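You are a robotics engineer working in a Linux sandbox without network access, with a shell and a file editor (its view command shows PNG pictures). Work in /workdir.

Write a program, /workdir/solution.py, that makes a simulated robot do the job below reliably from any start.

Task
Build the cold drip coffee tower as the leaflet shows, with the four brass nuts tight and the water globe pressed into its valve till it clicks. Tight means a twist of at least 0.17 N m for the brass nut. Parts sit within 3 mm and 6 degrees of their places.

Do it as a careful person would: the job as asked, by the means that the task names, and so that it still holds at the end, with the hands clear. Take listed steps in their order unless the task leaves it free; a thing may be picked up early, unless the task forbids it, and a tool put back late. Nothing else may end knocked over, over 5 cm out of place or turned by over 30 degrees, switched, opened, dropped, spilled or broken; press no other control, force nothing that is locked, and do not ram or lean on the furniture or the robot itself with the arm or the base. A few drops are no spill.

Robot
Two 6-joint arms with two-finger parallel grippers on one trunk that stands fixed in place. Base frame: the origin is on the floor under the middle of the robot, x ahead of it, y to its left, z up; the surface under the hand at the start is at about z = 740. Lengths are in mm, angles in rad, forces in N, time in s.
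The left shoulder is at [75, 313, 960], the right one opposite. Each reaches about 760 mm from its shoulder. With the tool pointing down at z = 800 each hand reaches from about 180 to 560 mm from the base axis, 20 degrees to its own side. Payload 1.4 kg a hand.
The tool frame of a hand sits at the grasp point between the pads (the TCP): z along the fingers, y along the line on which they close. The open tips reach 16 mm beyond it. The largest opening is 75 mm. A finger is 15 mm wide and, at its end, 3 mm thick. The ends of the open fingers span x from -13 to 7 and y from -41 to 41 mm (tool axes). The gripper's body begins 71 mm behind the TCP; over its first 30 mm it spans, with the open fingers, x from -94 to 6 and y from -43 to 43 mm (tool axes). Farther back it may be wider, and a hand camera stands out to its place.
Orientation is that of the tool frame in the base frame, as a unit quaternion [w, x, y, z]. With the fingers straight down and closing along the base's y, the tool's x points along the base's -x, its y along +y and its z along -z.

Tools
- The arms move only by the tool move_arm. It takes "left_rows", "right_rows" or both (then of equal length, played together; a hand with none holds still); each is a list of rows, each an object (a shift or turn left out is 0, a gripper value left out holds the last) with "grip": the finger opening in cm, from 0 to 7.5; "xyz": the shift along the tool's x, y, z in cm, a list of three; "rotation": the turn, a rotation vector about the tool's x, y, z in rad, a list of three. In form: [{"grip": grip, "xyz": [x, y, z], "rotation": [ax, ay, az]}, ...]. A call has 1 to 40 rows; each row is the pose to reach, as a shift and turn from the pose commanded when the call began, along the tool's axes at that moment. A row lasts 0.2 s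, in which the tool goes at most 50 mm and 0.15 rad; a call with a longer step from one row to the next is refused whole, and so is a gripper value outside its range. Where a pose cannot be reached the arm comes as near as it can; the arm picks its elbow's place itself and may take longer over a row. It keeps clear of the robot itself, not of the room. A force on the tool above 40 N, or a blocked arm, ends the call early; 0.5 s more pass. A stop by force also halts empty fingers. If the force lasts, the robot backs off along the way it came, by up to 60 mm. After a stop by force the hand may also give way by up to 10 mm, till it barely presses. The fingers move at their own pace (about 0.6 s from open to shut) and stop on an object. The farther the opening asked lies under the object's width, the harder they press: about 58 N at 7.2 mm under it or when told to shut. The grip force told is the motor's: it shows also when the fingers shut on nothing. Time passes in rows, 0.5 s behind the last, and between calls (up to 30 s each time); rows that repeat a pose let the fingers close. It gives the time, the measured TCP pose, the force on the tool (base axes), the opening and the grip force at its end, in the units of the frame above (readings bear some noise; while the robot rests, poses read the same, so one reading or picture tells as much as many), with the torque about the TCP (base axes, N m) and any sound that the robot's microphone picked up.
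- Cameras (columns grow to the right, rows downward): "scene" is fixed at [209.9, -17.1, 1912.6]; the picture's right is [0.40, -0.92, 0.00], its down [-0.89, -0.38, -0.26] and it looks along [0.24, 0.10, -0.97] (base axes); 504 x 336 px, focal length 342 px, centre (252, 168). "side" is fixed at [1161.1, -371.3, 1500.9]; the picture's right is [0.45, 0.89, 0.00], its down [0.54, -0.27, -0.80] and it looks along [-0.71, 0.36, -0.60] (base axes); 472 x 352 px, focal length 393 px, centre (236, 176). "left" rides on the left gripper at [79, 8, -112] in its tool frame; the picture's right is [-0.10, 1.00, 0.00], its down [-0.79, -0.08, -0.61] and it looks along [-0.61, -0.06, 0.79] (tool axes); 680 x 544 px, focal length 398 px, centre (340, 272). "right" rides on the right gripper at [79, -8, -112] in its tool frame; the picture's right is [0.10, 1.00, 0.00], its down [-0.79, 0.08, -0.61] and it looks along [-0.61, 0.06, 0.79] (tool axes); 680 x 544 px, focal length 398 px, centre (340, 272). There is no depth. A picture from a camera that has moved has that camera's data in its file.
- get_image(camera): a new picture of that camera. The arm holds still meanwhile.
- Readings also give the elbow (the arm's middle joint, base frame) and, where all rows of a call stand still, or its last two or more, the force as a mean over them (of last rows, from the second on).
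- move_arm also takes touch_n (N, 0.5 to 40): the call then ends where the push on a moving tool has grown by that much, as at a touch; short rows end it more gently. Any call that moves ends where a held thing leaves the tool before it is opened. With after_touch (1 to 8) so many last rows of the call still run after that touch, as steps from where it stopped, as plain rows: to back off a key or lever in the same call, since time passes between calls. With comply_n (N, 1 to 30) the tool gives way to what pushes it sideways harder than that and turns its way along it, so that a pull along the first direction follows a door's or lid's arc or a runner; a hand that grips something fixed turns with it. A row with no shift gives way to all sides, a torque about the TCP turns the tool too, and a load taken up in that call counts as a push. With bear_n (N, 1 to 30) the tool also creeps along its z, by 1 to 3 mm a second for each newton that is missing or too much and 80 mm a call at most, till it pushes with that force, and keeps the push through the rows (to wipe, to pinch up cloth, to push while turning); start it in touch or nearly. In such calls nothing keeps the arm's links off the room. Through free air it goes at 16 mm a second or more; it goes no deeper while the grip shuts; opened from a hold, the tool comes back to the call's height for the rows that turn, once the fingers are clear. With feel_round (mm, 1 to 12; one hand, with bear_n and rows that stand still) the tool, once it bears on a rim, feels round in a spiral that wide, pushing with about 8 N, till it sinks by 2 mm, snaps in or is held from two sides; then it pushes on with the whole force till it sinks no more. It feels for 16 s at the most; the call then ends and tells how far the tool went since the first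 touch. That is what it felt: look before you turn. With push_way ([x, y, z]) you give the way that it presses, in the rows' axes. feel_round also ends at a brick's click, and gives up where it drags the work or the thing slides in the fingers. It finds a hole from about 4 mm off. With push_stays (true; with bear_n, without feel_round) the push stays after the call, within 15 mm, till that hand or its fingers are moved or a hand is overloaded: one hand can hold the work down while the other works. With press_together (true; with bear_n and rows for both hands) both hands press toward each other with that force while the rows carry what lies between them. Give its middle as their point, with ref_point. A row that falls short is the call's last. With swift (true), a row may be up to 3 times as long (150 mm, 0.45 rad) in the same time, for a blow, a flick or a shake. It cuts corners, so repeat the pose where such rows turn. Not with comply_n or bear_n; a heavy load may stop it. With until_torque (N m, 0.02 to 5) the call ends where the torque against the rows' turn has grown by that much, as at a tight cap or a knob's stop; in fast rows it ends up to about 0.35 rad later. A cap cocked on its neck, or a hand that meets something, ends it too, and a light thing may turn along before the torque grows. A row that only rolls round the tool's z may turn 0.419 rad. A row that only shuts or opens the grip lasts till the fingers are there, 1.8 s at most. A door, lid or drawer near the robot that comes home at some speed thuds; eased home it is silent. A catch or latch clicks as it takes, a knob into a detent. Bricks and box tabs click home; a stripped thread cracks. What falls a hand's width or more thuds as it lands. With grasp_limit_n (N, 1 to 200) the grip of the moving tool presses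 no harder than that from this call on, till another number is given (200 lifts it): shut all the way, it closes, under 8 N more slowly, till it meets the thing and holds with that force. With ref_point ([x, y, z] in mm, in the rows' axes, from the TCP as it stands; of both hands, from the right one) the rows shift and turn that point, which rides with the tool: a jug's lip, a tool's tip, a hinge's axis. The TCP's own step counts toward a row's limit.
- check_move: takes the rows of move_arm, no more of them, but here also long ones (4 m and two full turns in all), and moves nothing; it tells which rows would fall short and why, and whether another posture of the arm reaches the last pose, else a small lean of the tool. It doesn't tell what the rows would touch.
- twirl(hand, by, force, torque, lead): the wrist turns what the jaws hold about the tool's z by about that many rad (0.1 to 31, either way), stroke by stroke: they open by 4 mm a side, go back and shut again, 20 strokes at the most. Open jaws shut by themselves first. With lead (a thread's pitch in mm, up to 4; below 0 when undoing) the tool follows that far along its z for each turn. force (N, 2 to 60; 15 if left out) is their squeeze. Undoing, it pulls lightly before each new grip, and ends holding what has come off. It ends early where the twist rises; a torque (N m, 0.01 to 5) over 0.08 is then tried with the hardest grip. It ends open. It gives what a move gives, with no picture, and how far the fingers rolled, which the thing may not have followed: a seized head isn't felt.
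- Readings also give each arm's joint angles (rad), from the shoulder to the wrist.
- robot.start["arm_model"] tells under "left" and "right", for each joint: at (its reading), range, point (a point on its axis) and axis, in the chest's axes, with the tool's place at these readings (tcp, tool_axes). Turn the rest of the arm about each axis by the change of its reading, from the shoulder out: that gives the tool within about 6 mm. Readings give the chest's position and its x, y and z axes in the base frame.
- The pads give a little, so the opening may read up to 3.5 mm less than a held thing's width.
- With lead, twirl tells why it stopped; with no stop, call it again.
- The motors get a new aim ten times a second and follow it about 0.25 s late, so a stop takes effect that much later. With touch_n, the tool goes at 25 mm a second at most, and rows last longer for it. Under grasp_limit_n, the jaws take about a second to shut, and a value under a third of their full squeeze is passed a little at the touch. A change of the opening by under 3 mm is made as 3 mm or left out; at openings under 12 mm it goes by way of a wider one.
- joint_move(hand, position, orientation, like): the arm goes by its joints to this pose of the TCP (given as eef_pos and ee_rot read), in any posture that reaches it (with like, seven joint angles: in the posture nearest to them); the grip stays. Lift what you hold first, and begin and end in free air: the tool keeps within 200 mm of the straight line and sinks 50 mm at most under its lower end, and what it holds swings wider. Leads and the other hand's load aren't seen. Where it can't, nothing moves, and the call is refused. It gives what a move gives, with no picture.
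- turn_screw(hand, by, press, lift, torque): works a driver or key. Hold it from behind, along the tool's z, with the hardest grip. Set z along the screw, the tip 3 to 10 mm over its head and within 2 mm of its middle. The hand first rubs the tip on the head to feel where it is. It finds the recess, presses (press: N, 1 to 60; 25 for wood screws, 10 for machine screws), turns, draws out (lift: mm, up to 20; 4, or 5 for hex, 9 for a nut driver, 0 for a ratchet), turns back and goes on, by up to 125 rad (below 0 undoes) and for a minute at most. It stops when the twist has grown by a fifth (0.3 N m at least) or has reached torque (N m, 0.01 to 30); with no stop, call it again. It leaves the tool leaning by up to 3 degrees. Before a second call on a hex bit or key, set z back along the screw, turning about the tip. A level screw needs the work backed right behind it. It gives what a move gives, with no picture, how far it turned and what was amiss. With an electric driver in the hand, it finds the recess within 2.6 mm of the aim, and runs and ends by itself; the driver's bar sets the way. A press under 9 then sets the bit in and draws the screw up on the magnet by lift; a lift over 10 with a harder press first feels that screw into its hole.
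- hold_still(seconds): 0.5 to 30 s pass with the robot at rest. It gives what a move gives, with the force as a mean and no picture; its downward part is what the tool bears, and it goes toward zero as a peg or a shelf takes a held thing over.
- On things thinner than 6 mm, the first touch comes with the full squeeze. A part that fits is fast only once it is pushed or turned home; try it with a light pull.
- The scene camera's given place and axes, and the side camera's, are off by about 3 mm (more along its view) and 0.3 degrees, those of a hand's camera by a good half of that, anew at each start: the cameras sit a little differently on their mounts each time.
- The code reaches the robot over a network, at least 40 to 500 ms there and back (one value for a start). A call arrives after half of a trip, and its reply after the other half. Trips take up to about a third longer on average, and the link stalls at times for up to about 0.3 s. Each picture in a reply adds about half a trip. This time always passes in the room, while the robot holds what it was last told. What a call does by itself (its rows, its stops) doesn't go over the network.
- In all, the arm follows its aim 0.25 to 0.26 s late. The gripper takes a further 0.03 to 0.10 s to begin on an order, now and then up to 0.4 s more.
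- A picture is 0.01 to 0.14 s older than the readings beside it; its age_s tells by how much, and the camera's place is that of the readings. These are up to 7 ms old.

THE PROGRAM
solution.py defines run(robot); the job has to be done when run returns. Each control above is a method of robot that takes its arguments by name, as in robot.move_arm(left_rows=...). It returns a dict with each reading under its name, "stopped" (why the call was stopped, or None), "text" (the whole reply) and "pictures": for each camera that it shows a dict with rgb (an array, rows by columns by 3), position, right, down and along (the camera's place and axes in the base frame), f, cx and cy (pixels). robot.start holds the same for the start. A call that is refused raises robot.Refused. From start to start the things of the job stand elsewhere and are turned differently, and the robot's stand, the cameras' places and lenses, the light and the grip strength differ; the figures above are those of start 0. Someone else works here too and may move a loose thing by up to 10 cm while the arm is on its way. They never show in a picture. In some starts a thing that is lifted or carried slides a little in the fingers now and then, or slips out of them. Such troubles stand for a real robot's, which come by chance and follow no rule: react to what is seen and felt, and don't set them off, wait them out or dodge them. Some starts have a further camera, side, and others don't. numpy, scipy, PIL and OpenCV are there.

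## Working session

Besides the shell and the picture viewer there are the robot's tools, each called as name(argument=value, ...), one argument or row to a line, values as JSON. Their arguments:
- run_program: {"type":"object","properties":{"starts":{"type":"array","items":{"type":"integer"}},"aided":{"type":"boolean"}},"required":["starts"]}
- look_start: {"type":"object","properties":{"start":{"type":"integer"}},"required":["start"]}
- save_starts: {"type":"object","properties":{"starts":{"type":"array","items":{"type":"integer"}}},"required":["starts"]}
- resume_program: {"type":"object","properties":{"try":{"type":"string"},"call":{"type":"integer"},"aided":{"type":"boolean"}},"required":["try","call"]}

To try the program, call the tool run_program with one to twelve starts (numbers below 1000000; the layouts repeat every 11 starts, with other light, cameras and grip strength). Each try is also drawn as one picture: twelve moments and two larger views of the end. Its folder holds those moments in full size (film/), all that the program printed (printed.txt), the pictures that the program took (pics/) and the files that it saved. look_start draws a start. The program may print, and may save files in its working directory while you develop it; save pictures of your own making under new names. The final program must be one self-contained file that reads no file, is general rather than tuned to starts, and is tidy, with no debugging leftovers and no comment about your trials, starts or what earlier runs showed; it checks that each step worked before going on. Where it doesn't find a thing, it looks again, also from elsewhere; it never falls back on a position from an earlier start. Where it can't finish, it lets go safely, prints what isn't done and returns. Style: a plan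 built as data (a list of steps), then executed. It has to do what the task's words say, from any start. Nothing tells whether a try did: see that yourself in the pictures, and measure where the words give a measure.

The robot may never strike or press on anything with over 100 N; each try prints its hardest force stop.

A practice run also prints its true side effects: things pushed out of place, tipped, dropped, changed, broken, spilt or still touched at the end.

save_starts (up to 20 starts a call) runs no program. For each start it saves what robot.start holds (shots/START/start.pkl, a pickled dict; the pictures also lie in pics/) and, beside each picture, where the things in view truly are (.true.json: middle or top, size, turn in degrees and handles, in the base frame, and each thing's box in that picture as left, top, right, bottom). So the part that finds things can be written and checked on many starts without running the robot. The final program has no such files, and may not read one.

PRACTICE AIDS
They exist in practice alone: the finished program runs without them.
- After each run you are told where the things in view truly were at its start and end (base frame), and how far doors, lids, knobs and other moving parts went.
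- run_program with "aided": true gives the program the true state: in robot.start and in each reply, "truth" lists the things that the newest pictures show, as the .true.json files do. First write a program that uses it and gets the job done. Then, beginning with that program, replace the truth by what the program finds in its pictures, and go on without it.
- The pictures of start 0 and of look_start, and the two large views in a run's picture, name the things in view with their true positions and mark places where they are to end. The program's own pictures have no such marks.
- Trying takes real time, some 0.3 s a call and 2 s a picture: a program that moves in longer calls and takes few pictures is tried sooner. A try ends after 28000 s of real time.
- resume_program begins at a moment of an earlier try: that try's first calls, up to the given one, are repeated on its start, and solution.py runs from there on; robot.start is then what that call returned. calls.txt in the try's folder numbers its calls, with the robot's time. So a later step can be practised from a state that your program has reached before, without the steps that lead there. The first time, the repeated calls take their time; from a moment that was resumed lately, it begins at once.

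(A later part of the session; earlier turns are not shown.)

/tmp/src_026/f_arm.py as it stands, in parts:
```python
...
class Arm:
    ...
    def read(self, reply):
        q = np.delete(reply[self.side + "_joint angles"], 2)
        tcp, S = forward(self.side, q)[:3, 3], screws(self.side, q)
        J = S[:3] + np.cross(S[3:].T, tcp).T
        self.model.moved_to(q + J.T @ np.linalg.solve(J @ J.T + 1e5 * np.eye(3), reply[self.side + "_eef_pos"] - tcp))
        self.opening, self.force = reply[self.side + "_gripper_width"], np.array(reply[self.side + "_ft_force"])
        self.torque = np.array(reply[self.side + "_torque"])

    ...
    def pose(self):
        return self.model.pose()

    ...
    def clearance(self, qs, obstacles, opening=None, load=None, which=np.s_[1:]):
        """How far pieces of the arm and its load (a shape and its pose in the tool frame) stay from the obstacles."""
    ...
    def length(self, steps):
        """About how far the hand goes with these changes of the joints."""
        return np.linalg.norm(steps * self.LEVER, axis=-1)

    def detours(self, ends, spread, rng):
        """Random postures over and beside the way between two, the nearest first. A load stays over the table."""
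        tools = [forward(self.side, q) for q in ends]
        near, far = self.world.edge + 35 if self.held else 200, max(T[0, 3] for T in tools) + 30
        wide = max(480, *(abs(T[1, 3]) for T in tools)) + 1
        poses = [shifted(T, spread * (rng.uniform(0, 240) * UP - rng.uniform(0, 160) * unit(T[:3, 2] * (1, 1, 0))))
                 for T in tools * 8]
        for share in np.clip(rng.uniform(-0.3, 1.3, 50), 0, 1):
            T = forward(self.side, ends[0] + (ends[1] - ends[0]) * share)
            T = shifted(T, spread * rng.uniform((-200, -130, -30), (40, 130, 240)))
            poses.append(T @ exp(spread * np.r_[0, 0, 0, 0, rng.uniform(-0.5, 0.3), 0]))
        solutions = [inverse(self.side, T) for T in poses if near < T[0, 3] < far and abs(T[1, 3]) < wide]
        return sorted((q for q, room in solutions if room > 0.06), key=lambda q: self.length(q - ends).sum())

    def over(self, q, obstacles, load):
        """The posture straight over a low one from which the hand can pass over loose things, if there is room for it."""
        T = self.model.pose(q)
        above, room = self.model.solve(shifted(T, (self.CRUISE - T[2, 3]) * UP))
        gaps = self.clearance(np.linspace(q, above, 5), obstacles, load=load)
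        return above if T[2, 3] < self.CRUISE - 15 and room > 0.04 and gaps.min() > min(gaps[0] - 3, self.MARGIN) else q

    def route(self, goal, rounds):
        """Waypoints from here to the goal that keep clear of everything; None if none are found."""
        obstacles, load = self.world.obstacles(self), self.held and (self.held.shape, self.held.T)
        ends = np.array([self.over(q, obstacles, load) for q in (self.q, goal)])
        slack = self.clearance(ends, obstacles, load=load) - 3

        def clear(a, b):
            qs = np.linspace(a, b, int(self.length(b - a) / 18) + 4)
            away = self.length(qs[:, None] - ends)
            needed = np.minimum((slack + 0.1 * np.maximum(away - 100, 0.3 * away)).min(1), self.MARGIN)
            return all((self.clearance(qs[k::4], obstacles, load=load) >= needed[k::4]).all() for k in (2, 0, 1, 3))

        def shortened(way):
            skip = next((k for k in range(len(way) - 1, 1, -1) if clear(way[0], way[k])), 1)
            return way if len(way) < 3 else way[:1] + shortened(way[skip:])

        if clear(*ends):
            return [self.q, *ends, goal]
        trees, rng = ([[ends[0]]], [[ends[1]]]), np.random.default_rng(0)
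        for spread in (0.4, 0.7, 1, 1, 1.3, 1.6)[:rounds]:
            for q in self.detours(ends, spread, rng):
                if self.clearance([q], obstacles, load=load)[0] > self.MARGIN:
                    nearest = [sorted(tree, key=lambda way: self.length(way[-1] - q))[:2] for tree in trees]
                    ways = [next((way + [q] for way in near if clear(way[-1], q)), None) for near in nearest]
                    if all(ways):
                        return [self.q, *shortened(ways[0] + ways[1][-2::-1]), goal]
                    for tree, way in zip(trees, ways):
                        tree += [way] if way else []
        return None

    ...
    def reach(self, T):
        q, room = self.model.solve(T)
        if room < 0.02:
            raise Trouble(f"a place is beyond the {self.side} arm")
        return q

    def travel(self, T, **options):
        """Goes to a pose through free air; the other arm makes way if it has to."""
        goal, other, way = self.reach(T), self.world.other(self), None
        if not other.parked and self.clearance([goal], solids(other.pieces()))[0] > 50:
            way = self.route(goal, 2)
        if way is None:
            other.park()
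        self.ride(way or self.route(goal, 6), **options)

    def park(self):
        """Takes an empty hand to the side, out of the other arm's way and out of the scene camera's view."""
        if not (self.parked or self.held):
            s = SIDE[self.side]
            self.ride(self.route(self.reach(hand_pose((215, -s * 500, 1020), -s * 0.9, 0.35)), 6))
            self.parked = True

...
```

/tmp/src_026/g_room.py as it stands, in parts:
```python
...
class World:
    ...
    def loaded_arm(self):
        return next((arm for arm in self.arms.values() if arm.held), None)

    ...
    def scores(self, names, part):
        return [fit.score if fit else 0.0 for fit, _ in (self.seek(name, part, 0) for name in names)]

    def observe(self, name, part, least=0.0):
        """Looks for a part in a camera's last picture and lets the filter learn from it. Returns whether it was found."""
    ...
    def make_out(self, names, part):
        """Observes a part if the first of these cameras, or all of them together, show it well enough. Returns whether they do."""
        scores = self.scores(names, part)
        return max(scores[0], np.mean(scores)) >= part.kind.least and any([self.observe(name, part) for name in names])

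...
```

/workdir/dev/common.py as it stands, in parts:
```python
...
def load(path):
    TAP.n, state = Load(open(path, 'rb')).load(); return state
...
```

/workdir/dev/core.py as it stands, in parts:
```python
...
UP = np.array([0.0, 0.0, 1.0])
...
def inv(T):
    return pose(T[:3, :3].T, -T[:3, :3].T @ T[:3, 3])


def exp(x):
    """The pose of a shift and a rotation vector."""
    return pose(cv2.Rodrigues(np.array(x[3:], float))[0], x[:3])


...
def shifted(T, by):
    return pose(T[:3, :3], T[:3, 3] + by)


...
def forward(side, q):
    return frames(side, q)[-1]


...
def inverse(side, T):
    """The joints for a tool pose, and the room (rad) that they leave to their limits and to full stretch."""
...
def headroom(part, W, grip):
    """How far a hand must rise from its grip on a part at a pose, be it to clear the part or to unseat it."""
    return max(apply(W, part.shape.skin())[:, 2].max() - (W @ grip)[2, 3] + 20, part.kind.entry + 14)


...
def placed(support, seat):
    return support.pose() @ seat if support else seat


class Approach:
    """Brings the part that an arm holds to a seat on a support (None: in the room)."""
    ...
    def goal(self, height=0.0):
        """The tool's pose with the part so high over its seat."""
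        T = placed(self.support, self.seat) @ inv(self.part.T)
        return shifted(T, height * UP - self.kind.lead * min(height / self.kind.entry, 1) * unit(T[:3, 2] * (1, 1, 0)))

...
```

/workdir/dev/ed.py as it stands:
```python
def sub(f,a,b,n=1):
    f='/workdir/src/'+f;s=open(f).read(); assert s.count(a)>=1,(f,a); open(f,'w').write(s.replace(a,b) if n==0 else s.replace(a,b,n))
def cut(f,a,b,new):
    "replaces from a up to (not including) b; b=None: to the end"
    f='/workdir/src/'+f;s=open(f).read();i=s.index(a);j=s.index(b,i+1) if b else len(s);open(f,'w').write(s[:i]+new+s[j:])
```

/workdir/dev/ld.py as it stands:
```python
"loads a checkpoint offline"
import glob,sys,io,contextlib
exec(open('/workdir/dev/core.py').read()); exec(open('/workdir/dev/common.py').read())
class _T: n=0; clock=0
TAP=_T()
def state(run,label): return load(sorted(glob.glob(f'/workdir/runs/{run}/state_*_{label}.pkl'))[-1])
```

```bash
cd /workdir; cat src/i_hand.py src/k_nuts.py
```

```text
# ------------------------------------------------------------------- picking up and putting down

def turns(shape):
    """The turns about its axis that leave a shape as it was."""
    return [at(0, 0, 0, a) for a in np.arange(0, 2 * np.pi - 1e-3, shape.period or np.pi / 12)]


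def headroom(part, W, grip):
    """How far a hand must rise from its grip on a part at a pose, be it to clear the part or to unseat it."""
    return max(apply(W, part.shape.skin())[:, 2].max() - (W @ grip)[2, 3] + 20, part.kind.entry + 14)


def strain(arm, T, lift, opening, obstacles, bound=np.inf):
    """How hard it is for a hand to come straight down to a pose; infinite where it can't, or beyond the bound."""
    qs, rooms = zip(*(arm.model.solve(shifted(T, height * UP)) for height in (4, lift / 2, lift)))
    cost = 0.08 / max(min(rooms), 1e-3) + 0.4 * (qs[0][4] - np.pi / 2) ** 2 + 0.15 * qs[0][5] ** 2
    if min(rooms) < 0.07 or cost > bound:
        return np.inf
    fingers = arm.clearance(qs[:2], obstacles, opening, which=np.s_[4:]).min()
    rest = arm.clearance(qs, obstacles, which=np.s_[1:4]).min()
    return cost + max(3 / fingers - 0.6, 0) + max(8 / rest - 0.3, 0) if fingers > 2 and rest > 5 else np.inf


def easiest(arm, part, W, grip, obstacles, pressing=False):
    """The least strain of a grip on a part at a pose, and the like turn of the part that has it.

    For pressing, the wrist should give little.
    """
    symmetries, lift = turns(part.shape), headroom(part, W, grip)
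    best, solutions = (np.inf, 0), [inverse(arm.side, W @ turn @ grip) for turn in symmetries]
    for k in sorted(range(len(solutions)), key=lambda k: -solutions[k][1]):
        (q, room), T = solutions[k], W @ symmetries[k] @ grip
        if room > 0 and abs(T[2, 1]) < 0.45:
            extra = 5 * abs(T[2, 1]) + (np.abs(arm.give(q, TIPS, 120 * UP)).max() if pressing else 0)
            best = min(best, (extra + strain(arm, T, lift, part.kind.opening, obstacles, best[0] - extra), k))
    return best[0], symmetries[best[1]]


def choose_grip(world, part, start, seat):
    """The cost, arm and tool pose (in the part's frame) that best suit a part both at its start and at its seat."""
    kind, obstacles, best = part.kind, world.obstacles(but=[part]), (np.inf, None, None)
    for (point, tip, heading, cost), arm, tilt in itertools.product(kind.holds, world.arms.values(), kind.tilts):
        grip = hand_pose(point, heading, np.radians(tilt)) @ at(*-tip)
        cost += 0.005 * abs(tilt) + 0.4 * sum(side == arm.side and np.allclose(G[2], grip[2]) for side, G in part.tried)
        for W, pressing in ((seat, kind.snaps), (start, False)):
            more, turn = easiest(arm, part, W, grip, obstacles, pressing) if cost < best[0] else (np.inf, None)
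            cost += more
        best = (cost, arm, turn @ grip) if cost < best[0] else best
    return best


def pick(world, arm, part, grip):
    kind, lift = part.kind, headroom(part, part.pose(), grip)
    note("fit", part.name, arm.side, 0.0, np.degrees(np.arccos(-grip[2, 2])), grip[:3, 3])
    part.tried.append((arm.side, grip))
    arm.travel(shifted(part.pose() @ grip, lift * UP), grip=kind.opening)
    part.loosen(NUDGED)
    if part not in world.look(arm.side, part):
        raise part.missed()
    arm.line(shifted(part.pose() @ grip, 18 * UP), step=7)
    world.look(arm.side, part)
    arm.line(part.pose() @ grip, step=4)
    miss = log(inv(part.pose() @ grip) @ arm.pose())
    note("pick miss", miss[:3], np.degrees(miss[3:]))
    if np.linalg.norm(miss[:3]) > 1.2:
        arm.settle(part.pose() @ grip, TIPS, 1.0)
    arm.grip(0)
    miss = log(inv(part.pose() @ grip) @ arm.pose())
    note("closed", arm.opening, miss[:3], np.degrees(miss[3:]))
    if not -5 < arm.opening - kind.width < 3:
        arm.grip(kind.opening)
        arm.rise(lift)
        raise part.missed()
    grip, part.home = grip @ exp(miss * (1, 0, 1, 0, 1, 0)), (part.carrier, part.T)
    part.put(arm.model, inv(grip), IN_HAND, grip)
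    arm.held = part
    arm.rise(min(lift, kind.entry + 26), step=4)
    note("lifted", arm.opening, arm.force)


def slides(arm):
    """Guesses at the held part's pose: as it was, slid down, or askew. A shelf is held off its middle, so it tips as it slides."""
    part = arm.held
    if part.name == "shelf":
        side = np.sign(inv(part.T)[1, 3])
        poses = [part.T @ pose(rx(side * a), (0, side * 60, 0)) @ at(0, -side * 60, 0) for a in np.arange(0, 0.22, 0.05)]
    else:
        most = np.ptp(part.shape.skin(), axis=0).max() / 5
        poses = [shifted(part.T, -way * arm.pose()[2, :3]) for way in (0, -4, *np.arange(4, most, 4))]
    return [(-0.05 * (k > 0), arm.model, T, SLID) for k, T in enumerate(poses)] + [(-0.05, arm.model, part.T, 0.75 * ASKEW)]


def watch(world, arm, guides):
    """Looks at the held part with its own hand's camera and, if parts guide it, with the other's too. Returns what is seen."""
    part, cameras = arm.held, [arm.side] + [world.other(arm).side] * bool(guides)
    seen = [found for camera in cameras for found in world.look(camera, *guides)]
    part.loosen(0.3 * IN_HAND, inv(part.T))
    guesses, scores = slides(arm), world.scores(cameras, part)
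    for camera in cameras:
        guesses = [(*guess[:3], SLID) for guess in world.likeliest(camera, part, guesses, 0)[:5]]
    score, *guess = guesses[0]
    if score > max(sum(scores) + 0.05 * len(cameras), part.kind.least * len(cameras) * 0.85):
        change = log(inv(part.T) @ guess[1])  # dbg
        note("SLID", part.name, scores, score, change[:3], np.degrees(change[3:]), arm.opening)
        part.put(*guess)
    return seen + [part] * world.make_out(cameras, part)


def placed(support, seat):
    return support.pose() @ seat if support else seat


class Approach:
    """Brings the part that an arm holds to a seat on a support (None: in the room)."""

    def __init__(self, world, arm, support, seat):
        self.world, self.arm, self.support, self.seat, self.part, self.kind = world, arm, support, seat, arm.held, arm.held.kind
        self.part.bound, skin = (support, seat), self.part.shape.skin()
        self.foot, self.radius = skin[:, 2].min() * UP, 45 + np.linalg.norm(skin[:, :2], axis=1).max()
        self.mouth = apply(placed(support, seat), self.foot + self.kind.entry * UP)
        self.guides = [other for other in world.parts if support and other.root() is support.root()
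                       and cdist([self.mouth], other.points()).min() < self.radius - 25]

    def goal(self, height=0.0):
        """The tool's pose with the part so high over its seat."""
        T = placed(self.support, self.seat) @ inv(self.part.T)
        return shifted(T, height * UP - self.kind.lead * min(height / self.kind.entry, 1) * unit(T[:3, 2] * (1, 1, 0)))

    def miss(self, height=0.0):
        """How far the part's foot is from where it should be at that height."""
        foot = apply(self.part.T, self.foot)
        return apply(self.arm.pose(), foot) - apply(self.goal(height), foot)

    def orient(self):
        """Chooses the easiest of the like ways in which the part fits. Returns whether there is any."""
        cost, turn = easiest(self.arm, self.part, placed(self.support, self.seat), inv(self.part.T),
                             self.world.obstacles(but=[self.part]), self.kind.snaps)
        self.part.turn_about(self.part.pose() @ inv(turn))
        return cost < np.inf

    def align(self):
        """Holds the part just over the place where it enters."""
        world, arm, part, above = self.world, self.arm, self.part, self.kind.entry + 5
        arm.travel(self.goal(min(headroom(part, placed(self.support, self.seat), inv(part.T)), self.kind.entry + 26)))
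        if self.guides:
            face(world, world.other(arm), [[part], self.guides], self.mouth, self.radius, solids(arm.pieces(arm.reach(self.goal()))))
        seen = watch(world, arm, self.guides)
        if self.guides and not any(other.root() is self.support.root() for other in seen):
            raise self.support.root().missed()
        arm.line(self.goal(above), step=4)
        arm.settle(self.goal(above), apply(part.T, self.foot))
        for _ in range(3 if self.guides else 0):
            if part not in watch(world, arm, self.guides):
                raise Trouble(f"the {part.name} can't be made out in the hand")
            off = np.linalg.norm(self.miss(above) * (1, 1, 0.4))
            note("aligned", self.miss(above))
            if off > 1:
                arm.settle(self.goal(above), apply(part.T, self.foot))
            if off < 2.5:
                break

    def lower(self):
        """Lowers the part, first just into its seat and then home, rocking it where it sticks. Returns how far it stays above."""
        arm, kind = self.arm, self.kind
        for height, enough in [(kind.entry - 6, 3)] * (kind.entry > 10) + [(0, 1.2)]:
            arm.line(self.goal(height), step=2.5)
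            for force in kind.push * np.array([0.5, 1, 1, 1.5, 1.5]):
                before = self.miss(height)[2]
                note("gap", self.miss(height), height, arm.force)
                if height and before < enough:
                    break
                arm.shake(self.goal(height + max(before - 2, 0)), -force * UP)
                if self.miss(height)[2] < enough or (force >= kind.push and self.miss(height)[2] > before - 0.4):
                    break
            if self.miss(height)[2] > 4:
                break
        gap = self.miss()[2]
        note("gap", self.miss(), "end", arm.force)
        arm.send([arm.holding(arm.q)] * 2)
        return min(gap, self.miss()[2])

    def release(self):
        arm, part = self.arm, self.part
        part.put(self.support, self.seat, SEATED if self.support else ON_TABLE / 4)
        arm.held = None
        arm.grip(self.kind.opening)
        arm.rise(part.points()[:, 2].max() - arm.pose()[2, 3] + 20, step=6)


def press(arm):
    """Pushes the held part straight down and eases off again, harder each time. Returns whether it clicked."""
    q = arm.q
    start = arm.pose()  # dbg
    for force in range(16, 45, 4):
        ramp = np.linspace(arm.holding(q), arm.holding(q, -force * UP), force // 4 + 2)
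        reply = arm.send([*ramp, ramp[-1], ramp[-1], *ramp[::-1]])
        note("press", force, arm.force, arm.torque, (arm.pose() - start)[:3, 3], np.degrees(log(inv(start) @ arm.pose())[3:]), arm.opening, reply.get("heard"), arm.give(q, TIPS, -force * UP))
        if reply["stopped"]:
            arm.synchronise()
            arm.follow([q])
        if any(sound in reply.get("heard", "") for sound in ("snap", "click")):
            return True
    return False


def seated(part, support, seat):
    miss = log(inv(seat) @ part.T)
    return part.carrier is support and np.linalg.norm(miss[:3]) < 3 and np.linalg.norm(miss[3:]) < 0.09


def place(world, arm, support, seat):
    """Sets the held part into its seat, lets go, and looks whether it is there."""
    way, part, kind = Approach(world, arm, support, seat), arm.held, arm.held.kind
    if not way.orient():
        put_down(world, arm, *part.home)
        raise Trouble(f"the {part.name} can't be set in as it is held")
    way.align()
    slack = min(3, 0.65 * kind.entry)
    home = -2.5 < way.lower() < slack
    if not home:
        part.loosen(SLID)
        watch(world, arm, way.guides)
        note("not home?", way.miss())
        home = -3 < way.miss()[2] < slack and apart(way.miss(), 0 * UP) < 4
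    if not home or kind.snaps and not press(arm):
        arm.rise(kind.entry + 10 - min(way.miss()[2], kind.entry), step=4)
        raise Trouble(f"the {part.name} does not go home")
    part.fitted = kind.snaps
    way.release()
    part.loosen(2.5 * SEATED * (1, 1, 2, 1, 1, 1))
    cameras = arm.side, world.other(arm).side
    for camera in cameras:
        world.look(camera, but=part)
    if not world.make_out(cameras, part):
        raise part.missed()
    miss = log(inv(seat) @ part.T)  # dbg
    note("placed", part.name, miss[:3], np.degrees(miss[3:]))


def put_down(world, arm, carrier, T):
    """Lets go of the held part at a place where it does not have to fit exactly."""
    way = Approach(world, arm, carrier, T)
    note("put down")
    way.orient()
    way.align()
    way.lower()
    way.part.doubted = True
    way.release()


def free_spots(world, part, lane):
    """Bare spots of the table with room for a part, clear of the lane and apart from each other: the nearest ones."""
    world.park()
    world.picture("scene")
    camera, xs, ys = world.cameras["scene"].pose(), np.arange(world.edge + 50, 560, 10), np.arange(-540, 540, 10.0)
    bare = cv2.blur(world.views["scene"].colour_map("table", camera, xs, ys, TABLE), (7, 7)) > 0.6
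    spots = np.array([(xs[i], ys[j], TABLE) for i, j in np.argwhere(bare)])
    size, chosen = max(np.ptp(part.shape.skin(), axis=0).max() / 2, 40), []
    room = clearances(spots[:, None] + lathe(size, 5, size / 2, 5, n=12), world.obstacles(but=[part, world.table]) + lane)
    for spot in sorted(spots[room > 15], key=functools.partial(apart, part.middle())):
        chosen += [spot] * all(apart(spot, other) > 20 + 15 * len(chosen) for other in chosen)
    return chosen[:7]


def set_aside(world, part, seat=None, lane=()):
    """Moves a part to a free spot, turning it as near to upright as one grip can, and handy for its seat."""
    spots = free_spots(world, part, list(lane))
    for lean, spare in itertools.product(part.kind.rests[:2], (0, 0.17)):
        choices = []
        for spot, yaw in itertools.product(spots, np.arange(4) * np.pi / 2 if lean else [0]):
            T = at(*spot, yaw)
            cost, arm, grip = choose_grip(world, part, part.pose(), T @ part.shape.lying(lean + spare))
            if cost < np.inf:
                onward = 0 if seat is None else choose_grip(world, part, T @ part.shape.lying(lean), seat)[0]
                choices.append((cost + min(onward, 6) + apart(spot, part.middle()) / 250, arm, grip, T))
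        if choices:
            _, arm, grip, T = min(choices, key=lambda choice: choice[0])
            note("aside", arm.side, T[:3, 3], yaw_of(T), lean, spare)
            pick(world, arm, part, grip)
            part.home = None, T @ part.shape.lying(lean + spare)
            put_down(world, arm, *part.home)
            if not confirm(world, part, rests(part, T)):
                raise part.missed()
            return
    raise Trouble(f"no grip can move the {part.name}")


def fetch(world, parts, seat):
    """Picks up the one of these parts that is easiest to bring to a seat, if need be by way of the table. Returns the arm."""
    for _ in range(4):
        parts = sorted(parts, key=lambda part: apart(part.middle(), seat[:3, 3]) + 300 * lean_of(part.pose()))
        (cost, arm, grip), part = min(((choose_grip(world, part, part.pose(), seat), part) for part in parts[:2]),
                                      key=lambda choice: choice[0][0])
        if cost < np.inf:
            pick(world, arm, part, grip)
            return arm
        set_aside(world, part, seat)
    raise Trouble(f"no grip takes the {part.name} to its place")


def fit(world, name, support, seat):
    """Brings a part into its seat on the support, going on from wherever a mishap has left it."""
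    loose = [part for part in world.all(name) if not part.fitted]
    part = next((part for part in world.all(name) if part.carrier is support and np.linalg.norm((part.T - seat)[:3, 3]) < 40), None)
    if not (part and (part.fitted or seated(part, support, seat) and not part.kind.snaps)):
        arm = world.loaded_arm() or fetch(world, [part] if part else loose, support.pose() @ seat)
        part = arm.held
        place(world, arm, support, seat)
        if not (part.fitted or seated(part, support, seat)):
            raise Trouble(f"the {name} sits askew")
    part.fitted = True
    return part


# ---------------------------------------------------------------------------------- the nuts

PITCH, THREAD = 1.0, 6.4
CLEAR, LIGHT = 38.0, 20.5       # openings
TIGHT, AIMED = 0.35, 0.45       # N m as read, which includes about 0.1 of the joints' friction


class Swing:
    """A hand that turns a nut. It can't point straight down on top of the tower, so it leans and swings about the nut."""

    def __init__(self, world, nut):
        """Chooses the arm and tilt that give the widest stroke."""
        self.nut, self.middle, choices = nut, 0.0, []
        obstacles, turns = world.obstacles(but=[nut]), np.arange(-1.5, 1.51, 0.05)
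        for self.arm, self.tilt in itertools.product(world.arms.values(), np.radians((30, 37, 44, 51, 58))):
            for free, run in itertools.groupby(turns, lambda turn: self.free(turn, obstacles)):
                run = list(run)
                half = min((run[-1] - run[0]) / 2 - 0.03, 1.15)
                if free and half > 0.25:
                    choices.append((half - 0.6 * self.tilt, self.arm.side, self.tilt, np.mean(run), half))
        if not choices:
            raise Trouble("no hand can turn the nut")
        _, side, self.tilt, self.middle, self.half = max(choices)
        self.arm = world.arms[side]
        note("swing", side, np.degrees(self.tilt), self.middle, self.half)

    def pose(self, turn, lift=0.0):
        point = apply(self.nut.pose(), (0, 0, 8.3 + lift))
        radial = np.arctan2(*(point - shoulder(self.arm.side))[1::-1])
        return hand_pose(point, radial + self.middle + turn, self.tilt) @ at(*-TIPS)

    def free(self, turn, obstacles):
        q, room = self.arm.model.solve(self.pose(turn, 3))
        return room > 0.07 and self.arm.clearance([q], obstacles, which=np.s_[1:4])[0] > 14

    def joints(self, turns):
        return [self.arm.reach(self.pose(turn)) for turn in turns]

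    def go(self, turn):
        now = yaw_of(self.arm.pose() @ inv(self.pose(0)))
        self.arm.follow(self.joints(np.linspace(now, turn, int(abs(turn - now) / 0.12) + 4)[1:]))

    def run_down(self, count, lowest):
        """Makes so many strokes with a light grip, which slips, or walks off the nut, once that is home."""
        arm, nut = self.arm, self.nut
        self.go(self.half)
        commands, grips = [arm.command], [CLEAR]
        for _ in range(count):
            nut.T[2, 3] = max(nut.T[2, 3] - PITCH * self.half / np.pi, lowest)
            for way, rows, push, grip in ((1, 13, -UP, LIGHT), (-1, 10, 0 * UP, CLEAR)):
                qs = self.joints(way * self.half * np.cos(np.linspace(0, np.pi, rows)))
                commands += commands[-1:] + arm.leading(qs[0], qs[1:], push)[:-1]
                grips += [grip] * rows
        stopped = arm.send(commands[1:] + commands[-1:], grip=grips[1:] + [CLEAR], swift=True)["stopped"]
        if stopped and "left the tool" not in stopped:
            raise Trouble("the hand was stopped at a nut")
        if stopped:
            arm.grip(CLEAR)
            self.go(self.half)

    def wrench(self):
        """Turns the nut with the full grip, a little at a time, if and as far as it resists. Returns the most that it took."""
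        arm, twists = self.arm, [0.0]
        turns = np.arange(min(self.half, 0.6), -self.half, -0.05)
        self.go(turns[0])
        arm.shake(self.pose(turns[0]))
        arm.grip(0)
        for turn in turns[1:]:
            stopped = arm.send(arm.leading(arm.q, self.joints([turn]), twist=-1000 * max(twists[-1] - 0.1, 0)))["stopped"]
            twists.append((arm.torque - np.cross(arm.pose()[:3, :3] @ TIPS, arm.force) / 1000)[2])
            if stopped or twists[-1] > AIMED or len(twists) > 9 and max(twists[-4:]) < 0.19:
                break
        note("twists", np.array(twists), arm.force, arm.opening)
        if max(twists) > 0.25:
            # The pillar has turned along in its holes; going back a little centres it again.
            arm.follow(self.joints(turn + np.array([0.05, 0.1, 0.15])))
        arm.grip(CLEAR)
        return max(twists)


def screw(world, name, pillar, seat):
    """Sets a nut on a pillar's stud and turns it till it is tight."""
    nut = fit(world, name, pillar, shifted(seat, THREAD * UP))
    swing, down, twist, tight = Swing(world, nut), seat[2, 3], 0.0, 0
    arm = swing.arm

    def thread_left():
        nut.put(pillar, at(0, 0, nut.T[2, 3]), [0.25, 0.25, 1.2, 0.004, 0.004, 0.01])
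        if nut not in world.look(arm.side, nut):
            raise nut.missed()
        note("thread", nut.T[:3, 3])
        return nut.T[2, 3] - down

    world.other(arm).park()
    arm.travel(swing.pose(0, 25), grip=CLEAR)
    left = thread_left()
    arm.line(swing.pose(0), step=5)
    for _ in range(16):
        if twist < 0.28:
            swing.run_down(int(np.clip((left - 0.6) / PITCH * np.pi / swing.half, 3, 7)), down)
            left = thread_left()
        twist = swing.wrench() if left < 2 else 0.0
        tight += twist > TIGHT
        if twist > AIMED or tight > 1:
            swing.go(0)
            arm.line(swing.pose(0, 28), step=8)
            return nut
    raise Trouble("a nut does not get tight")
```

```bash
cd /workdir; cat dev/mis.sh; cat dev/r.sh; cat dev/x9.py; cat dev/x10.py; cat dev/t7.py
```

```text
#!/bin/bash
for d in ../runs/$1_start*; do echo "== ${d##*start}: $(grep -E '^[a-z].*: ' $d/out.txt | uniq -c | tr '\n' ';' | sed 's/  */ /g' | cut -c1-420)"; done
#!/bin/bash
# r.sh run label tail.py : builds solution.py to resume from a checkpoint
f=$(ls /workdir/runs/$1/state_*_$2.pkl | tail -1); echo "STATE = '$f'" > /tmp/state.py
cd /workdir && python3 dev/build.py dev/common.py /tmp/state.py dev/$3; echo $f
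_run = run
@guarded
def run(robot): _run(robot)
TN={'dark pillar':'dark pillar','pale pillar':'pale pillar','shelf':'tower shelf','nut':'brass nut','lid':'globe lid','filter':'white filter disc'}
def tr(world, part, what):
    r = TAP.get_image(camera='scene')
    ts = [t for t in r['truth'] if t['name'] == TN[part.name]]
    t = min(ts, key=lambda t: apart(np.array(t['centre']), part.middle()), default=None)
    note('TRUE', what, part.name, t and (t['centre'], t['yaw'], t['tilt']), 'mine', part.middle(), np.degrees(lean_of(part.pose())), np.degrees(yaw_of(part.pose())))
def drop(world, part, rng, height, leans, over=None):
    world.park(); world.picture('scene')
    spots = free_spots(world, part, []) if over is None else [over]
    for _ in range(60):
        spot = spots[rng.integers(len(spots))]
        T = at(*(spot + height * UP), rng.uniform(0, 6.3)) @ part.shape.lying(rng.uniform(*leans))
        cost, arm, grip = choose_grip(world, part, part.pose(), T)
        if cost < np.inf: break
    else: raise Trouble('no drop')
    pick(world, arm, part, grip)
    way = Approach(world, arm, None, T); way.orient(); arm.travel(way.goal())
    part.bound = part.home
    arm.send([arm.command] * 4, grip=part.kind.opening); arm.held = None
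    part.put(None, at(*part.middle()[:2], TABLE, yaw_of(part.pose())), ON_TABLE); part.doubted = True
    arm.rise(40)
    note('DROPPED', part.name, T[:3, 3], np.degrees(lean_of(T)))
def recover(world, part, seat):
    take_stock(world); tr(world, part, 'found')
    arm = world.loaded_arm() or fetch(world, [part], seat)
    note('FETCHED', np.degrees(lean_of(part.pose())))
    watch(world, arm, []); note('tilt in hand', np.degrees(np.arccos(-part.T[2, 2])))
    world.other(arm).park(); world.picture('scene')
    for spot in free_spots(world, part, []):
        for yaw in (0, 1.57):
            if easiest(arm, part, at(*spot, yaw), inv(part.T), world.obstacles(but=[part]))[0] < np.inf:
                put_down(world, arm, None, at(*spot, yaw)); take_stock(world); tr(world, part, 'end'); return
    put_down(world, arm, *part.home); take_stock(world); tr(world, part, 'end home')
@guarded
def run(robot):
    world, done = World(robot), {}
    rng = np.random.default_rng(int(robot.start['left_eef_pos'][0] * 10))
    if not all(carry_out(world, done, *step) for step in PLAN[:3]): return
    base = done['base']; nuts = sorted(world.all('nut'), key=lambda n: n.middle()[0])
    def test(label, part, height, leans, then, over=None):
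        try: drop(world, part, rng, height, leans, over)
        except Trouble as e:
            print(label, 'drop failed', e); mishap(world)
        ok = carry_out(world, done, label, then); note('RESULT', label, ok)
        if world.loaded_arm(): let_go(world)
    test('n0', nuts[0], 15, (1.3, 2.0), lambda w: recover(w, nuts[0], base.pose() @ at(70, 45, 284)))
    p = world.all('dark pillar')[rng.integers(4)]
    def pillar(w):
        take_stock(w); tr(w, p, 'found')
        for o in w.all('dark pillar'): o.fitted = o is not p
        fit(w, 'dark pillar', base, at(70, 45, 24)); tr(w, p, 'end')
    test('p', p, 50, (0.2, 0.7), pillar)
    test('n1', nuts[1], 150, (0, 2), lambda w: recover(w, nuts[1], base.pose() @ at(-70, 45, 284)))
    s = min(world.all('shelf'), key=lambda s: s.middle()[0]); rack = world.all('pillar rack')[0]
    def shelf(w):
        take_stock(w); tr(w, s, 'found'); arm = w.loaded_arm() or fetch(w, [s], base.pose() @ at(0, 0, 200))
        watch(w, arm, []); note('in hand', np.degrees(lean_of(s.pose()))); put_down(w, arm, *s.home); take_stock(w); tr(w, s, 'end')
    test('s', s, 30, (0, 0.1), shelf, s.middle() * (1, 1, 0) + TABLE * UP + (0, -25, 0))
exec(open('ld.py').read())
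for run,f in(('026_start28','235'),('026_start35','347')):
    w,_=load(f'/workdir/runs/{run}/state_{f}_mishap.pkl');arm=w.loaded_arm();part=arm.held
    way=Approach(w,arm,*part.bound);T=way.goal(min(headroom(part,placed(*part.bound),inv(part.T)),part.kind.entry+26));goal=arm.reach(T)
    ob,ld=w.obstacles(arm),(part.shape,part.T)
    print(run,'from',arm.pose()[:3,3],'to',T[:3,3],'q',arm.q,goal,'room',arm.model.solve(T)[1],'clear',arm.clearance([arm.q,goal],ob,load=ld))
    for h in(20,40,80,120,160,200):
        r=[]
        for A in(arm.pose(),T):
            q,room=arm.model.solve(shifted(A,h*UP));r+=[round(room,2),arm.clearance([q],ob,load=ld).round(0)]
        print(' ',h,r)
    for p in w.parts:
        if 'pillar' in p.name and p is not part: print('  ',p.name,p.middle().round(),arm.clearance([arm.q,goal],solids([(p.shape,p.pose())]),load=ld).round())
```

```bash
cd /workdir; ls runs | tr '\n' ' '; echo; bash dev/mis.sh 026; cat dev/common.py; cat dev/ld.py
```

```text
002_start5 003_start0 004_start0 005_start0 006_start0 006_start3 006_start4 006_start6 007_start0 007_start6 007_start7 008_start0 008_start1 008_start10 008_start2 008_start3 008_start4 008_start5 008_start6 008_start7 008_start8 008_start9 009_start0 009_start4 010_start0 010_start4 011_start0 011_start4 011_start7 012_start0 012_start4 012_start7 013_start0 013_start4 013_start5 014_start0 015_start0 016_start0 017_start0 018_start0 019_start0 020_start0 021_start0 022_start0 023_start0 023_start1 023_start10 023_start11 023_start2 023_start3 023_start4 023_start5 023_start6 023_start7 023_start8 023_start9 024_start1 024_start2 024_start3 024_start5 024_start7 024_start8 025_start12 025_start13 025_start14 025_start15 025_start16 025_start17 025_start18 025_start19 025_start20 025_start21 025_start22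 025_start23 026_start24 026_start25 026_start26 026_start27 026_start28 026_start29 026_start30 026_start31 026_start32 026_start33 026_start34 026_start35 
== *: 
import sys, pickle, time, traceback
np.set_printoptions(precision=2, suppress=True, linewidth=200)
class Tap:
    "counts and logs the robot's calls"
    def __init__(s, robot):
        s.r, s.start, s.Refused, s.log, s.n, s.clock = robot, robot.start, robot.Refused, [], 0, 0
    def __getattr__(s, name):
        def f(**k):
            s.n += 1
            r = getattr(s.r, name)(**k)
            s.clock = r.get('clock', s.clock)
            s.log.append((s.n, name, k, {a: b for a, b in r.items() if a != 'pictures'}))
            return r
        return f
    def save(s):
        pickle.dump(s.log, open('log.pkl', 'wb'))
def true_things(robot):
    tr = {}
    for t in robot.start['truth']:
        if all(np.linalg.norm(np.subtract(t['centre'], u['centre'])) > 5 for u in tr.get(t['name'], [])):
            tr.setdefault(t['name'], []).append(t)
    return tr
def aim(side, target, dist, heading, tilt, uv=(340, 130)):
    T = hand_pose((0, 0, 0), heading, tilt); C = T @ mount(side)
    d = unit(C[:3, :3] @ [(uv[0] - 340) / 398.5, (uv[1] - 272) / 398.5, 1])
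    return shifted(T, np.array(target) - d * dist - C[:3, 3])
SHOTS, CORN = [], {}
def note(*a): print(f'[{TAP.n} t{TAP.clock:.0f}]', *[round(float(x), 2) if isinstance(x, (float, np.floating)) else x for x in a])
def report(view, camera, body, fit, screens):
    ok = fit is not None and fit.score >= body.kind.least and fit.surprise <= 40
    exp0 = inv(camera.pose()) @ body.pose()
    d = camera.pose()[:3, :3] @ (fit.X[:3, 3] - exp0[:3, 3]) if fit else None
    print(f'      {camera.name} {body.name}', 'ok' if ok else 'NO', f'{fit.score:.2f} s{fit.surprise:.0f} n{len(fit.points)} d{d.round(1)}' if fit else '')
    X = fit.X if fit else exp0; e = view.visible(body.shape, X, screens)
    SHOTS.append(dict(n=TAP.n, cam=camera.name, name=body.name, ok=ok, X=X, exp=exp0, C=camera.pose(), score=fit.score if fit else 0, px=view.trace(e, X)[0].astype(np.float32), screens=[(CORN.setdefault(id(s), s.hull.points[s.hull.vertices].astype(np.float32)), T) for s, T in screens], cast=view.cast))
def guarded(f):
    def run(robot):
        global TAP
        out = sys.stdout; sys.stdout = open('out.txt', 'w', buffering=1); TAP = tap = Tap(robot); t = time.time()
        try: f(tap)
        except Exception as e: traceback.print_exc(file=sys.stdout); print(repr(e), file=out)
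        tap.save(); pickle.dump(SHOTS, open('shots.pkl', 'wb')); print('calls', tap.n, 'clock', tap.clock, 'real', round(time.time() - t), file=out); sys.stdout = out
    return run
class Keep(pickle.Pickler):
    def persistent_id(s, o):
        if isinstance(o, type) and globals().get(o.__name__) is o and o.__module__ == Tap.__module__: return ('cls', o.__name__)
        if isinstance(o, Tap): return ('robot',)
        if isinstance(o, View): return ('view', cv2.imencode('.png', o.rgb if o.rgb.shape[1] < 600 else o.rgb * 0)[1].tobytes(), o.f, *map(float, o.centre + .5), o.place.tolist(), float(o.cast))
        for n, k in KINDS.items():
            if o is k: return ('kind', n)
            if o is k.shape: return ('shape', n)
class Load(pickle.Unpickler):
    def persistent_load(s, p):
        if p[0] == 'view': return View(dict(zip(('right', 'down', 'along', 'position'), np.array(p[5])[:3].T), rgb=cv2.imdecode(np.frombuffer(p[1], np.uint8), 1), f=p[2], cx=p[3], cy=p[4]), type('E', (), dict(cast=p[6])))
        return {'cls': lambda: globals()[p[1]], 'robot': lambda: TAP, 'kind': lambda: KINDS[p[1]], 'shape': lambda: KINDS[p[1]].shape}[p[0]]()
def keep(label, *state):
    Keep(open(f'state_{TAP.n}_{label.replace(" ", "_")}.pkl', 'wb')).dump((TAP.n, state))
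def load(path):
    TAP.n, state = Load(open(path, 'rb')).load(); return state
def mishap(world):
    traceback.print_exc(limit=-4, file=sys.stdout); keep('mishap', world, {})
    for c in world.cameras:
        r = TAP.get_image(camera=c)
    note('MISHAP')
"loads a checkpoint offline"
import glob,sys,io,contextlib
exec(open('/workdir/dev/core.py').read()); exec(open('/workdir/dev/common.py').read())
class _T: n=0; clock=0
TAP=_T()
def state(run,label): return load(sorted(glob.glob(f'/workdir/runs/{run}/state_*_{label}.pkl'))[-1])grep: ../runs/026_start*/out.txt: No such file or directory
```

```bash
cd /workdir; cd dev; bash mis.sh 026; bash mis.sh 025; cat g.sh
```

```text
== 24:  1 filter: the filter slipped from the fingers; 7 filter: the filter is nowhere to be seen;
== 25: 
== 26:  1 nut 1: the nut slipped from the fingers; 1 valve: the valve slipped from the fingers; 7 valve: the valve is nowhere to be seen;
== 27: 
== 28:  8 dark pillar 2: no clear way for the left arm;
== 29: 
== 30: 
== 31: 
== 32: 
== 33: 
== 34:  1 dark pillar 3: the dark pillar does not go home; 1 lower shelf: the shelf slipped from the fingers; 1 nut 2: the nut does not go home; 1 nut 3: the nut slipped from the fingers; 1 nut 4: the nut is not where it should be;
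== 35:  1 carafe: the base is not where it should be; 8 dark pillar 4: no clear way for the left arm;
== 12: 
== 13:  1 base: the base is not where it should be; 1 upper shelf: the shelf can't be made out in the hand; 1 nut 2: the nut is not where it should be;
== 14:  3 nut 1: the nut does not go home; 2 nut 1: the base is not where it should be; 3 nut 1: the nut does not go home;
== 15: 
== 16:  1 base: the base is not where it should be; 1 nut 1: the nut is not where it should be; 1 lid: the lid can't be made out in the hand;
== 17:  1 carafe: the carafe is not where it should be; 7 carafe: the carafe is nowhere to be seen;
== 18: 
== 19:  1 base: the nut is not where it should be; 1 base: the base is not where it should be; 1 nut 1: a nut does not get tight;
== 20:  1 carafe: the carafe is not where it should be; 1 nut 1: the nut slipped from the fingers; 1 nut 1: the nut is not where it should be;
== 21:  1 lid: the lid can't be made out in the hand;
== 22: 
== 23: 
#!/bin/bash
# g.sh run first last [all]: notes between two call numbers
awk -v a=$2 -v b=$3 -v all=$4 '/^\[[0-9]+ t/{split(substr($1,2),x," ");n=x[1]+0} n>=a&&n<=b&&(all||!/^      /)&&!/^  File|^    [^ ]|^Traceback|^(solution\.)?Trouble|^ *[~^]+$/' /workdir/runs/$1/out.txt | sed 's/  */ /g;s/\[ /[/g;s/ \]/]/g' | uniq | cut -c1-170
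```

```bash
cd /workdir/dev; cat ed.py; cat build.py; export OMP_NUM_THREADS=1 OPENBLAS_NUM_THREADS=1; python3 build.py dev/common.py dev/x9.py 2>&1 | tail -1; cd /workdir; python3 dev/build.py dev/common.py dev/x9.py; cd dev; python3 t7.py
```

```text
def sub(f,a,b,n=1):
    f='/workdir/src/'+f;s=open(f).read(); assert s.count(a)>=1,(f,a); open(f,'w').write(s.replace(a,b) if n==0 else s.replace(a,b,n))
def cut(f,a,b,new):
    "replaces from a up to (not including) b; b=None: to the end"
    f='/workdir/src/'+f;s=open(f).read();i=s.index(a);j=s.index(b,i+1) if b else len(s);open(f,'w').write(s[:i]+new+s[j:])
#!/usr/bin/env python3
"build.py [tail.py]: src/*.py -> dev/core.py ; solution.py = core + dev tail, or the final file"
import glob,sys,re
src=''.join(open(f).read() for f in sorted(glob.glob('/workdir/src/*.py')))
open('/workdir/dev/core.py','w').write(src)
clean=re.sub(r'\n# dbg\{.*?# \}dbg\n','\n',src,flags=re.S)
clean=''.join(l for l in clean.splitlines(True) if not re.match(r'\s*(note|report|keep|mishap)\(',l) and not l.rstrip().endswith('# dbg'))
clean=re.sub(r'\n{4,}','\n\n\n',clean).rstrip()+'\n'
compile(clean,'final','exec');open('/workdir/dev/final.py','w').write(clean)
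if len(sys.argv)>1:
    open('/workdir/solution.py','w').write(clean if sys.argv[1]=='final' else src.rstrip()+'\n\n\n'+''.join(open(f).read() for f in sys.argv[1:]))
FileNotFoundError: [Errno 2] No such file or directory: 'dev/common.py'
026_start28 from [336.59 341.35 894.59] to [442.16 -72.91 897.77] q [-0.22 -0.37  2.49  0.37  1.48 -0.12] [0.8  0.64 1.33 0.52 1.57 0.04] room 0.6369824888332966 clear [21.26 25.78]
  20 [np.float64(0.62), array([26.]), np.float64(0.57), array([32.])]
  40 [np.float64(0.69), array([29.]), np.float64(0.5), array([42.])]
  80 [np.float64(0.71), array([29.]), np.float64(0.33), array([44.])]
  120 [np.float64(0.56), array([34.]), np.float64(0.14), array([60.])]
  160 [np.float64(0.41), array([59.]), np.float64(-0.08), array([60.])]
  200 [np.float64(0.26), array([60.]), np.float64(-0.33), array([60.])]
   pillar rack [368. 268. 750.] [27. 60.]
   dark pillar [407.  88. 830.] [60. 59.]
   dark pillar [507. -11. 830.] [60. 49.]
   dark pillar [341. 292. 826.] [21. 60.]
   pale pillar [398. 196. 826.] [60. 60.]
   pale pillar [394. 245. 826.] [60. 60.]
   pale pillar [391. 295. 825.] [29. 60.]
   pale pillar [387. 345. 826.] [28. 60.]
026_start35 from [365.08 342.04 894.23] to [298.73  63.52 896.57] q [-0.17 -0.06  2.24  0.51  1.48 -0.31] [ 0.81  0.05  2.11  0.5   1.53 -0.17] room 0.9419831349611951 clear [27.75 25.93]
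  20 [np.float64(0.86), array([31.]), np.float64(0.87), array([34.])]
  40 [np.float64(0.78), array([31.]), np.float64(0.79), array([44.])]
  80 [np.float64(0.62), array([31.]), np.float64(0.63), array([47.])]
  120 [np.float64(0.46), array([38.]), np.float64(0.47), array([60.])]
  160 [np.float64(0.3), array([60.]), np.float64(0.31), array([60.])]
  200 [np.float64(0.14), array([60.]), np.float64(0.13), array([60.])]
   pillar rack [385. 264. 750.] [28. 60.]
   dark pillar [456.  -3. 830.] [60. 60.]
   dark pillar [375. 113. 830.] [60. 52.]
   dark pillar [382. -54. 830.] [60. 60.]
   pale pillar [401. 188. 826.] [60. 60.]
   pale pillar [407. 238. 826.] [60. 60.]
   pale pillar [413. 287. 825.] [32. 60.]
   pale pillar [418. 337. 826.] [31. 60.]
```

```bash
cd /workdir/dev; export OMP_NUM_THREADS=1 OPENBLAS_NUM_THREADS=1; cat > /tmp/e1.py <<'EOF'
exec(open('/workdir/dev/ed.py').read())
cut('f_arm.py','    def detours(','    def over(','''    def detours(self, ends, spread, rng):
        """Random postures over and beside the way between two, the nearest first. A load stays over the table."""
        tools = [forward(self.side, q) for q in ends]
        xs, ys = np.array([T[:2, 3] for T in tools]).T
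        near, far = min(self.world.edge + 35 if self.held else 200, xs.min() - 1), xs.max() + 30
        poses = []
        for k, share in enumerate(np.r_[[0, 0, 1, 1] * 6, np.clip(rng.uniform(-0.2, 1.2, 50), 0, 1)]):
            T = forward(self.side, ends[0] + (ends[1] - ends[0]) * share)
            stray = spread * rng.uniform((-200, -130, 0, 0, -0.5, 0), (40, 130, 0, 0, 0.3, 0)) * (k % 2)
            poses.append(shifted(T, stray[:3] + spread * rng.uniform(0, 240) * UP) @ exp(stray * (0, 0, 0, 1, 1, 1)))
        solutions = [inverse(self.side, T) for T in poses if near < T[0, 3] < far and abs(T[1, 3]) < max(480, *abs(ys)) + 1]
        return sorted((q for q, room in solutions if room > 0.06), key=lambda q: self.length(q - ends).sum())

''')
sub('f_arm.py','''        slack = self.clearance(ends, obstacles, load=load) - 3
''','''        slack, margin = self.clearance(ends, obstacles, load=load) - 3, self.MARGIN
''')
sub('f_arm.py','0.3 * away)).min(1), self.MARGIN)','0.3 * away)).min(1), margin)')
sub('f_arm.py','''np.random.default_rng(0)
        for spread in (0.4, 0.7, 1, 1, 1.3, 1.6)[:rounds]:
            for q in self.detours(ends, spread, rng):
                if self.clearance([q], obstacles, load=load)[0] > self.MARGIN:''','''np.random.default_rng(self.world.mishaps)
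        for spread, leeway in ((0.4, 0), (0.7, 0), (1, 0), (1, 0), (1.3, 6), (1, 11), (1.3, 16))[:rounds]:
            margin = self.MARGIN - leeway
            for q in self.detours(ends, spread, rng):
                if self.clearance([q], obstacles, load=load)[0] > margin:''')
sub('f_arm.py','self.route(goal, 6)','self.route(goal, 7)')
sub('f_arm.py','0.35)), 6))','0.35)), 7))')
sub('g_room.py','return max(scores[0], np.mean(scores)) >= part.kind.least and any([self.observe(name, part) for name in names])',
 'return bool(max(scores[0], np.mean(scores)) >= part.kind.least and sum(self.observe(name, part) for name in names))')
EOF
python3 /tmp/e1.py; cd ..; python3 dev/build.py; cd dev; cat > t7b.py <<'EOF'
exec(open('ld.py').read())
for run,f in(('026_start28','235'),('026_start35','347')):
  for m in range(4):
    w,_=load(f'/workdir/runs/{run}/state_{f}_mishap.pkl');arm=w.loaded_arm();part=arm.held;w.mishaps=m
    way=Approach(w,arm,*part.bound);T=way.goal(min(headroom(part,placed(*part.bound),inv(part.T)),part.kind.entry+26));goal=arm.reach(T)
    for rounds in range(1,8):
        t=time.time();r=arm.route(goal,rounds)
        if r is not None: break
    print(run,m,rounds,round(time.time()-t,1),r and [arm.model.pose(q)[:3,3].round().tolist() for q in r[1:-1]])
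EOF
python3 t7b.py
```

```text
026_start28 0 2 1.4 [[337.0, 341.0, 895.0], [336.0, 342.0, 989.0], [336.0, 342.0, 1021.0], [424.0, 242.0, 1056.0], [347.0, 114.0, 1057.0], [439.0, -76.0, 969.0], [442.0, -73.0, 898.0]]
026_start28 1 2 1.4 [[337.0, 341.0, 895.0], [337.0, 341.0, 985.0], [336.0, 342.0, 1022.0], [355.0, 333.0, 1049.0], [457.0, 194.0, 1032.0], [389.0, -32.0, 997.0], [433.0, -96.0, 945.0], [442.0, -73.0, 898.0]]
026_start28 2 2 1.2 [[337.0, 341.0, 895.0], [336.0, 342.0, 988.0], [336.0, 342.0, 1024.0], [444.0, 215.0, 1062.0], [398.0, -55.0, 985.0], [442.0, -73.0, 898.0]]
026_start28 3 2 1.5 [[337.0, 341.0, 895.0], [336.0, 342.0, 987.0], [336.0, 342.0, 1019.0], [450.0, 200.0, 1078.0], [369.0, -83.0, 975.0], [442.0, -73.0, 898.0]]
026_start35 0 2 1.5 [[365.0, 342.0, 894.0], [319.0, 270.0, 1035.0], [298.0, 63.0, 1021.0], [299.0, 64.0, 896.0]]
026_start35 1 1 0.6 [[365.0, 342.0, 894.0], [299.0, 180.0, 977.0], [299.0, 64.0, 896.0]]
026_start35 2 2 1.7 [[365.0, 342.0, 894.0], [312.0, 265.0, 995.0], [334.0, 115.0, 1052.0], [299.0, 64.0, 905.0], [299.0, 64.0, 896.0]]
026_start35 3 1 0.6 [[365.0, 342.0, 894.0], [335.0, 257.0, 917.0], [302.0, 113.0, 955.0], [299.0, 64.0, 896.0]]
```

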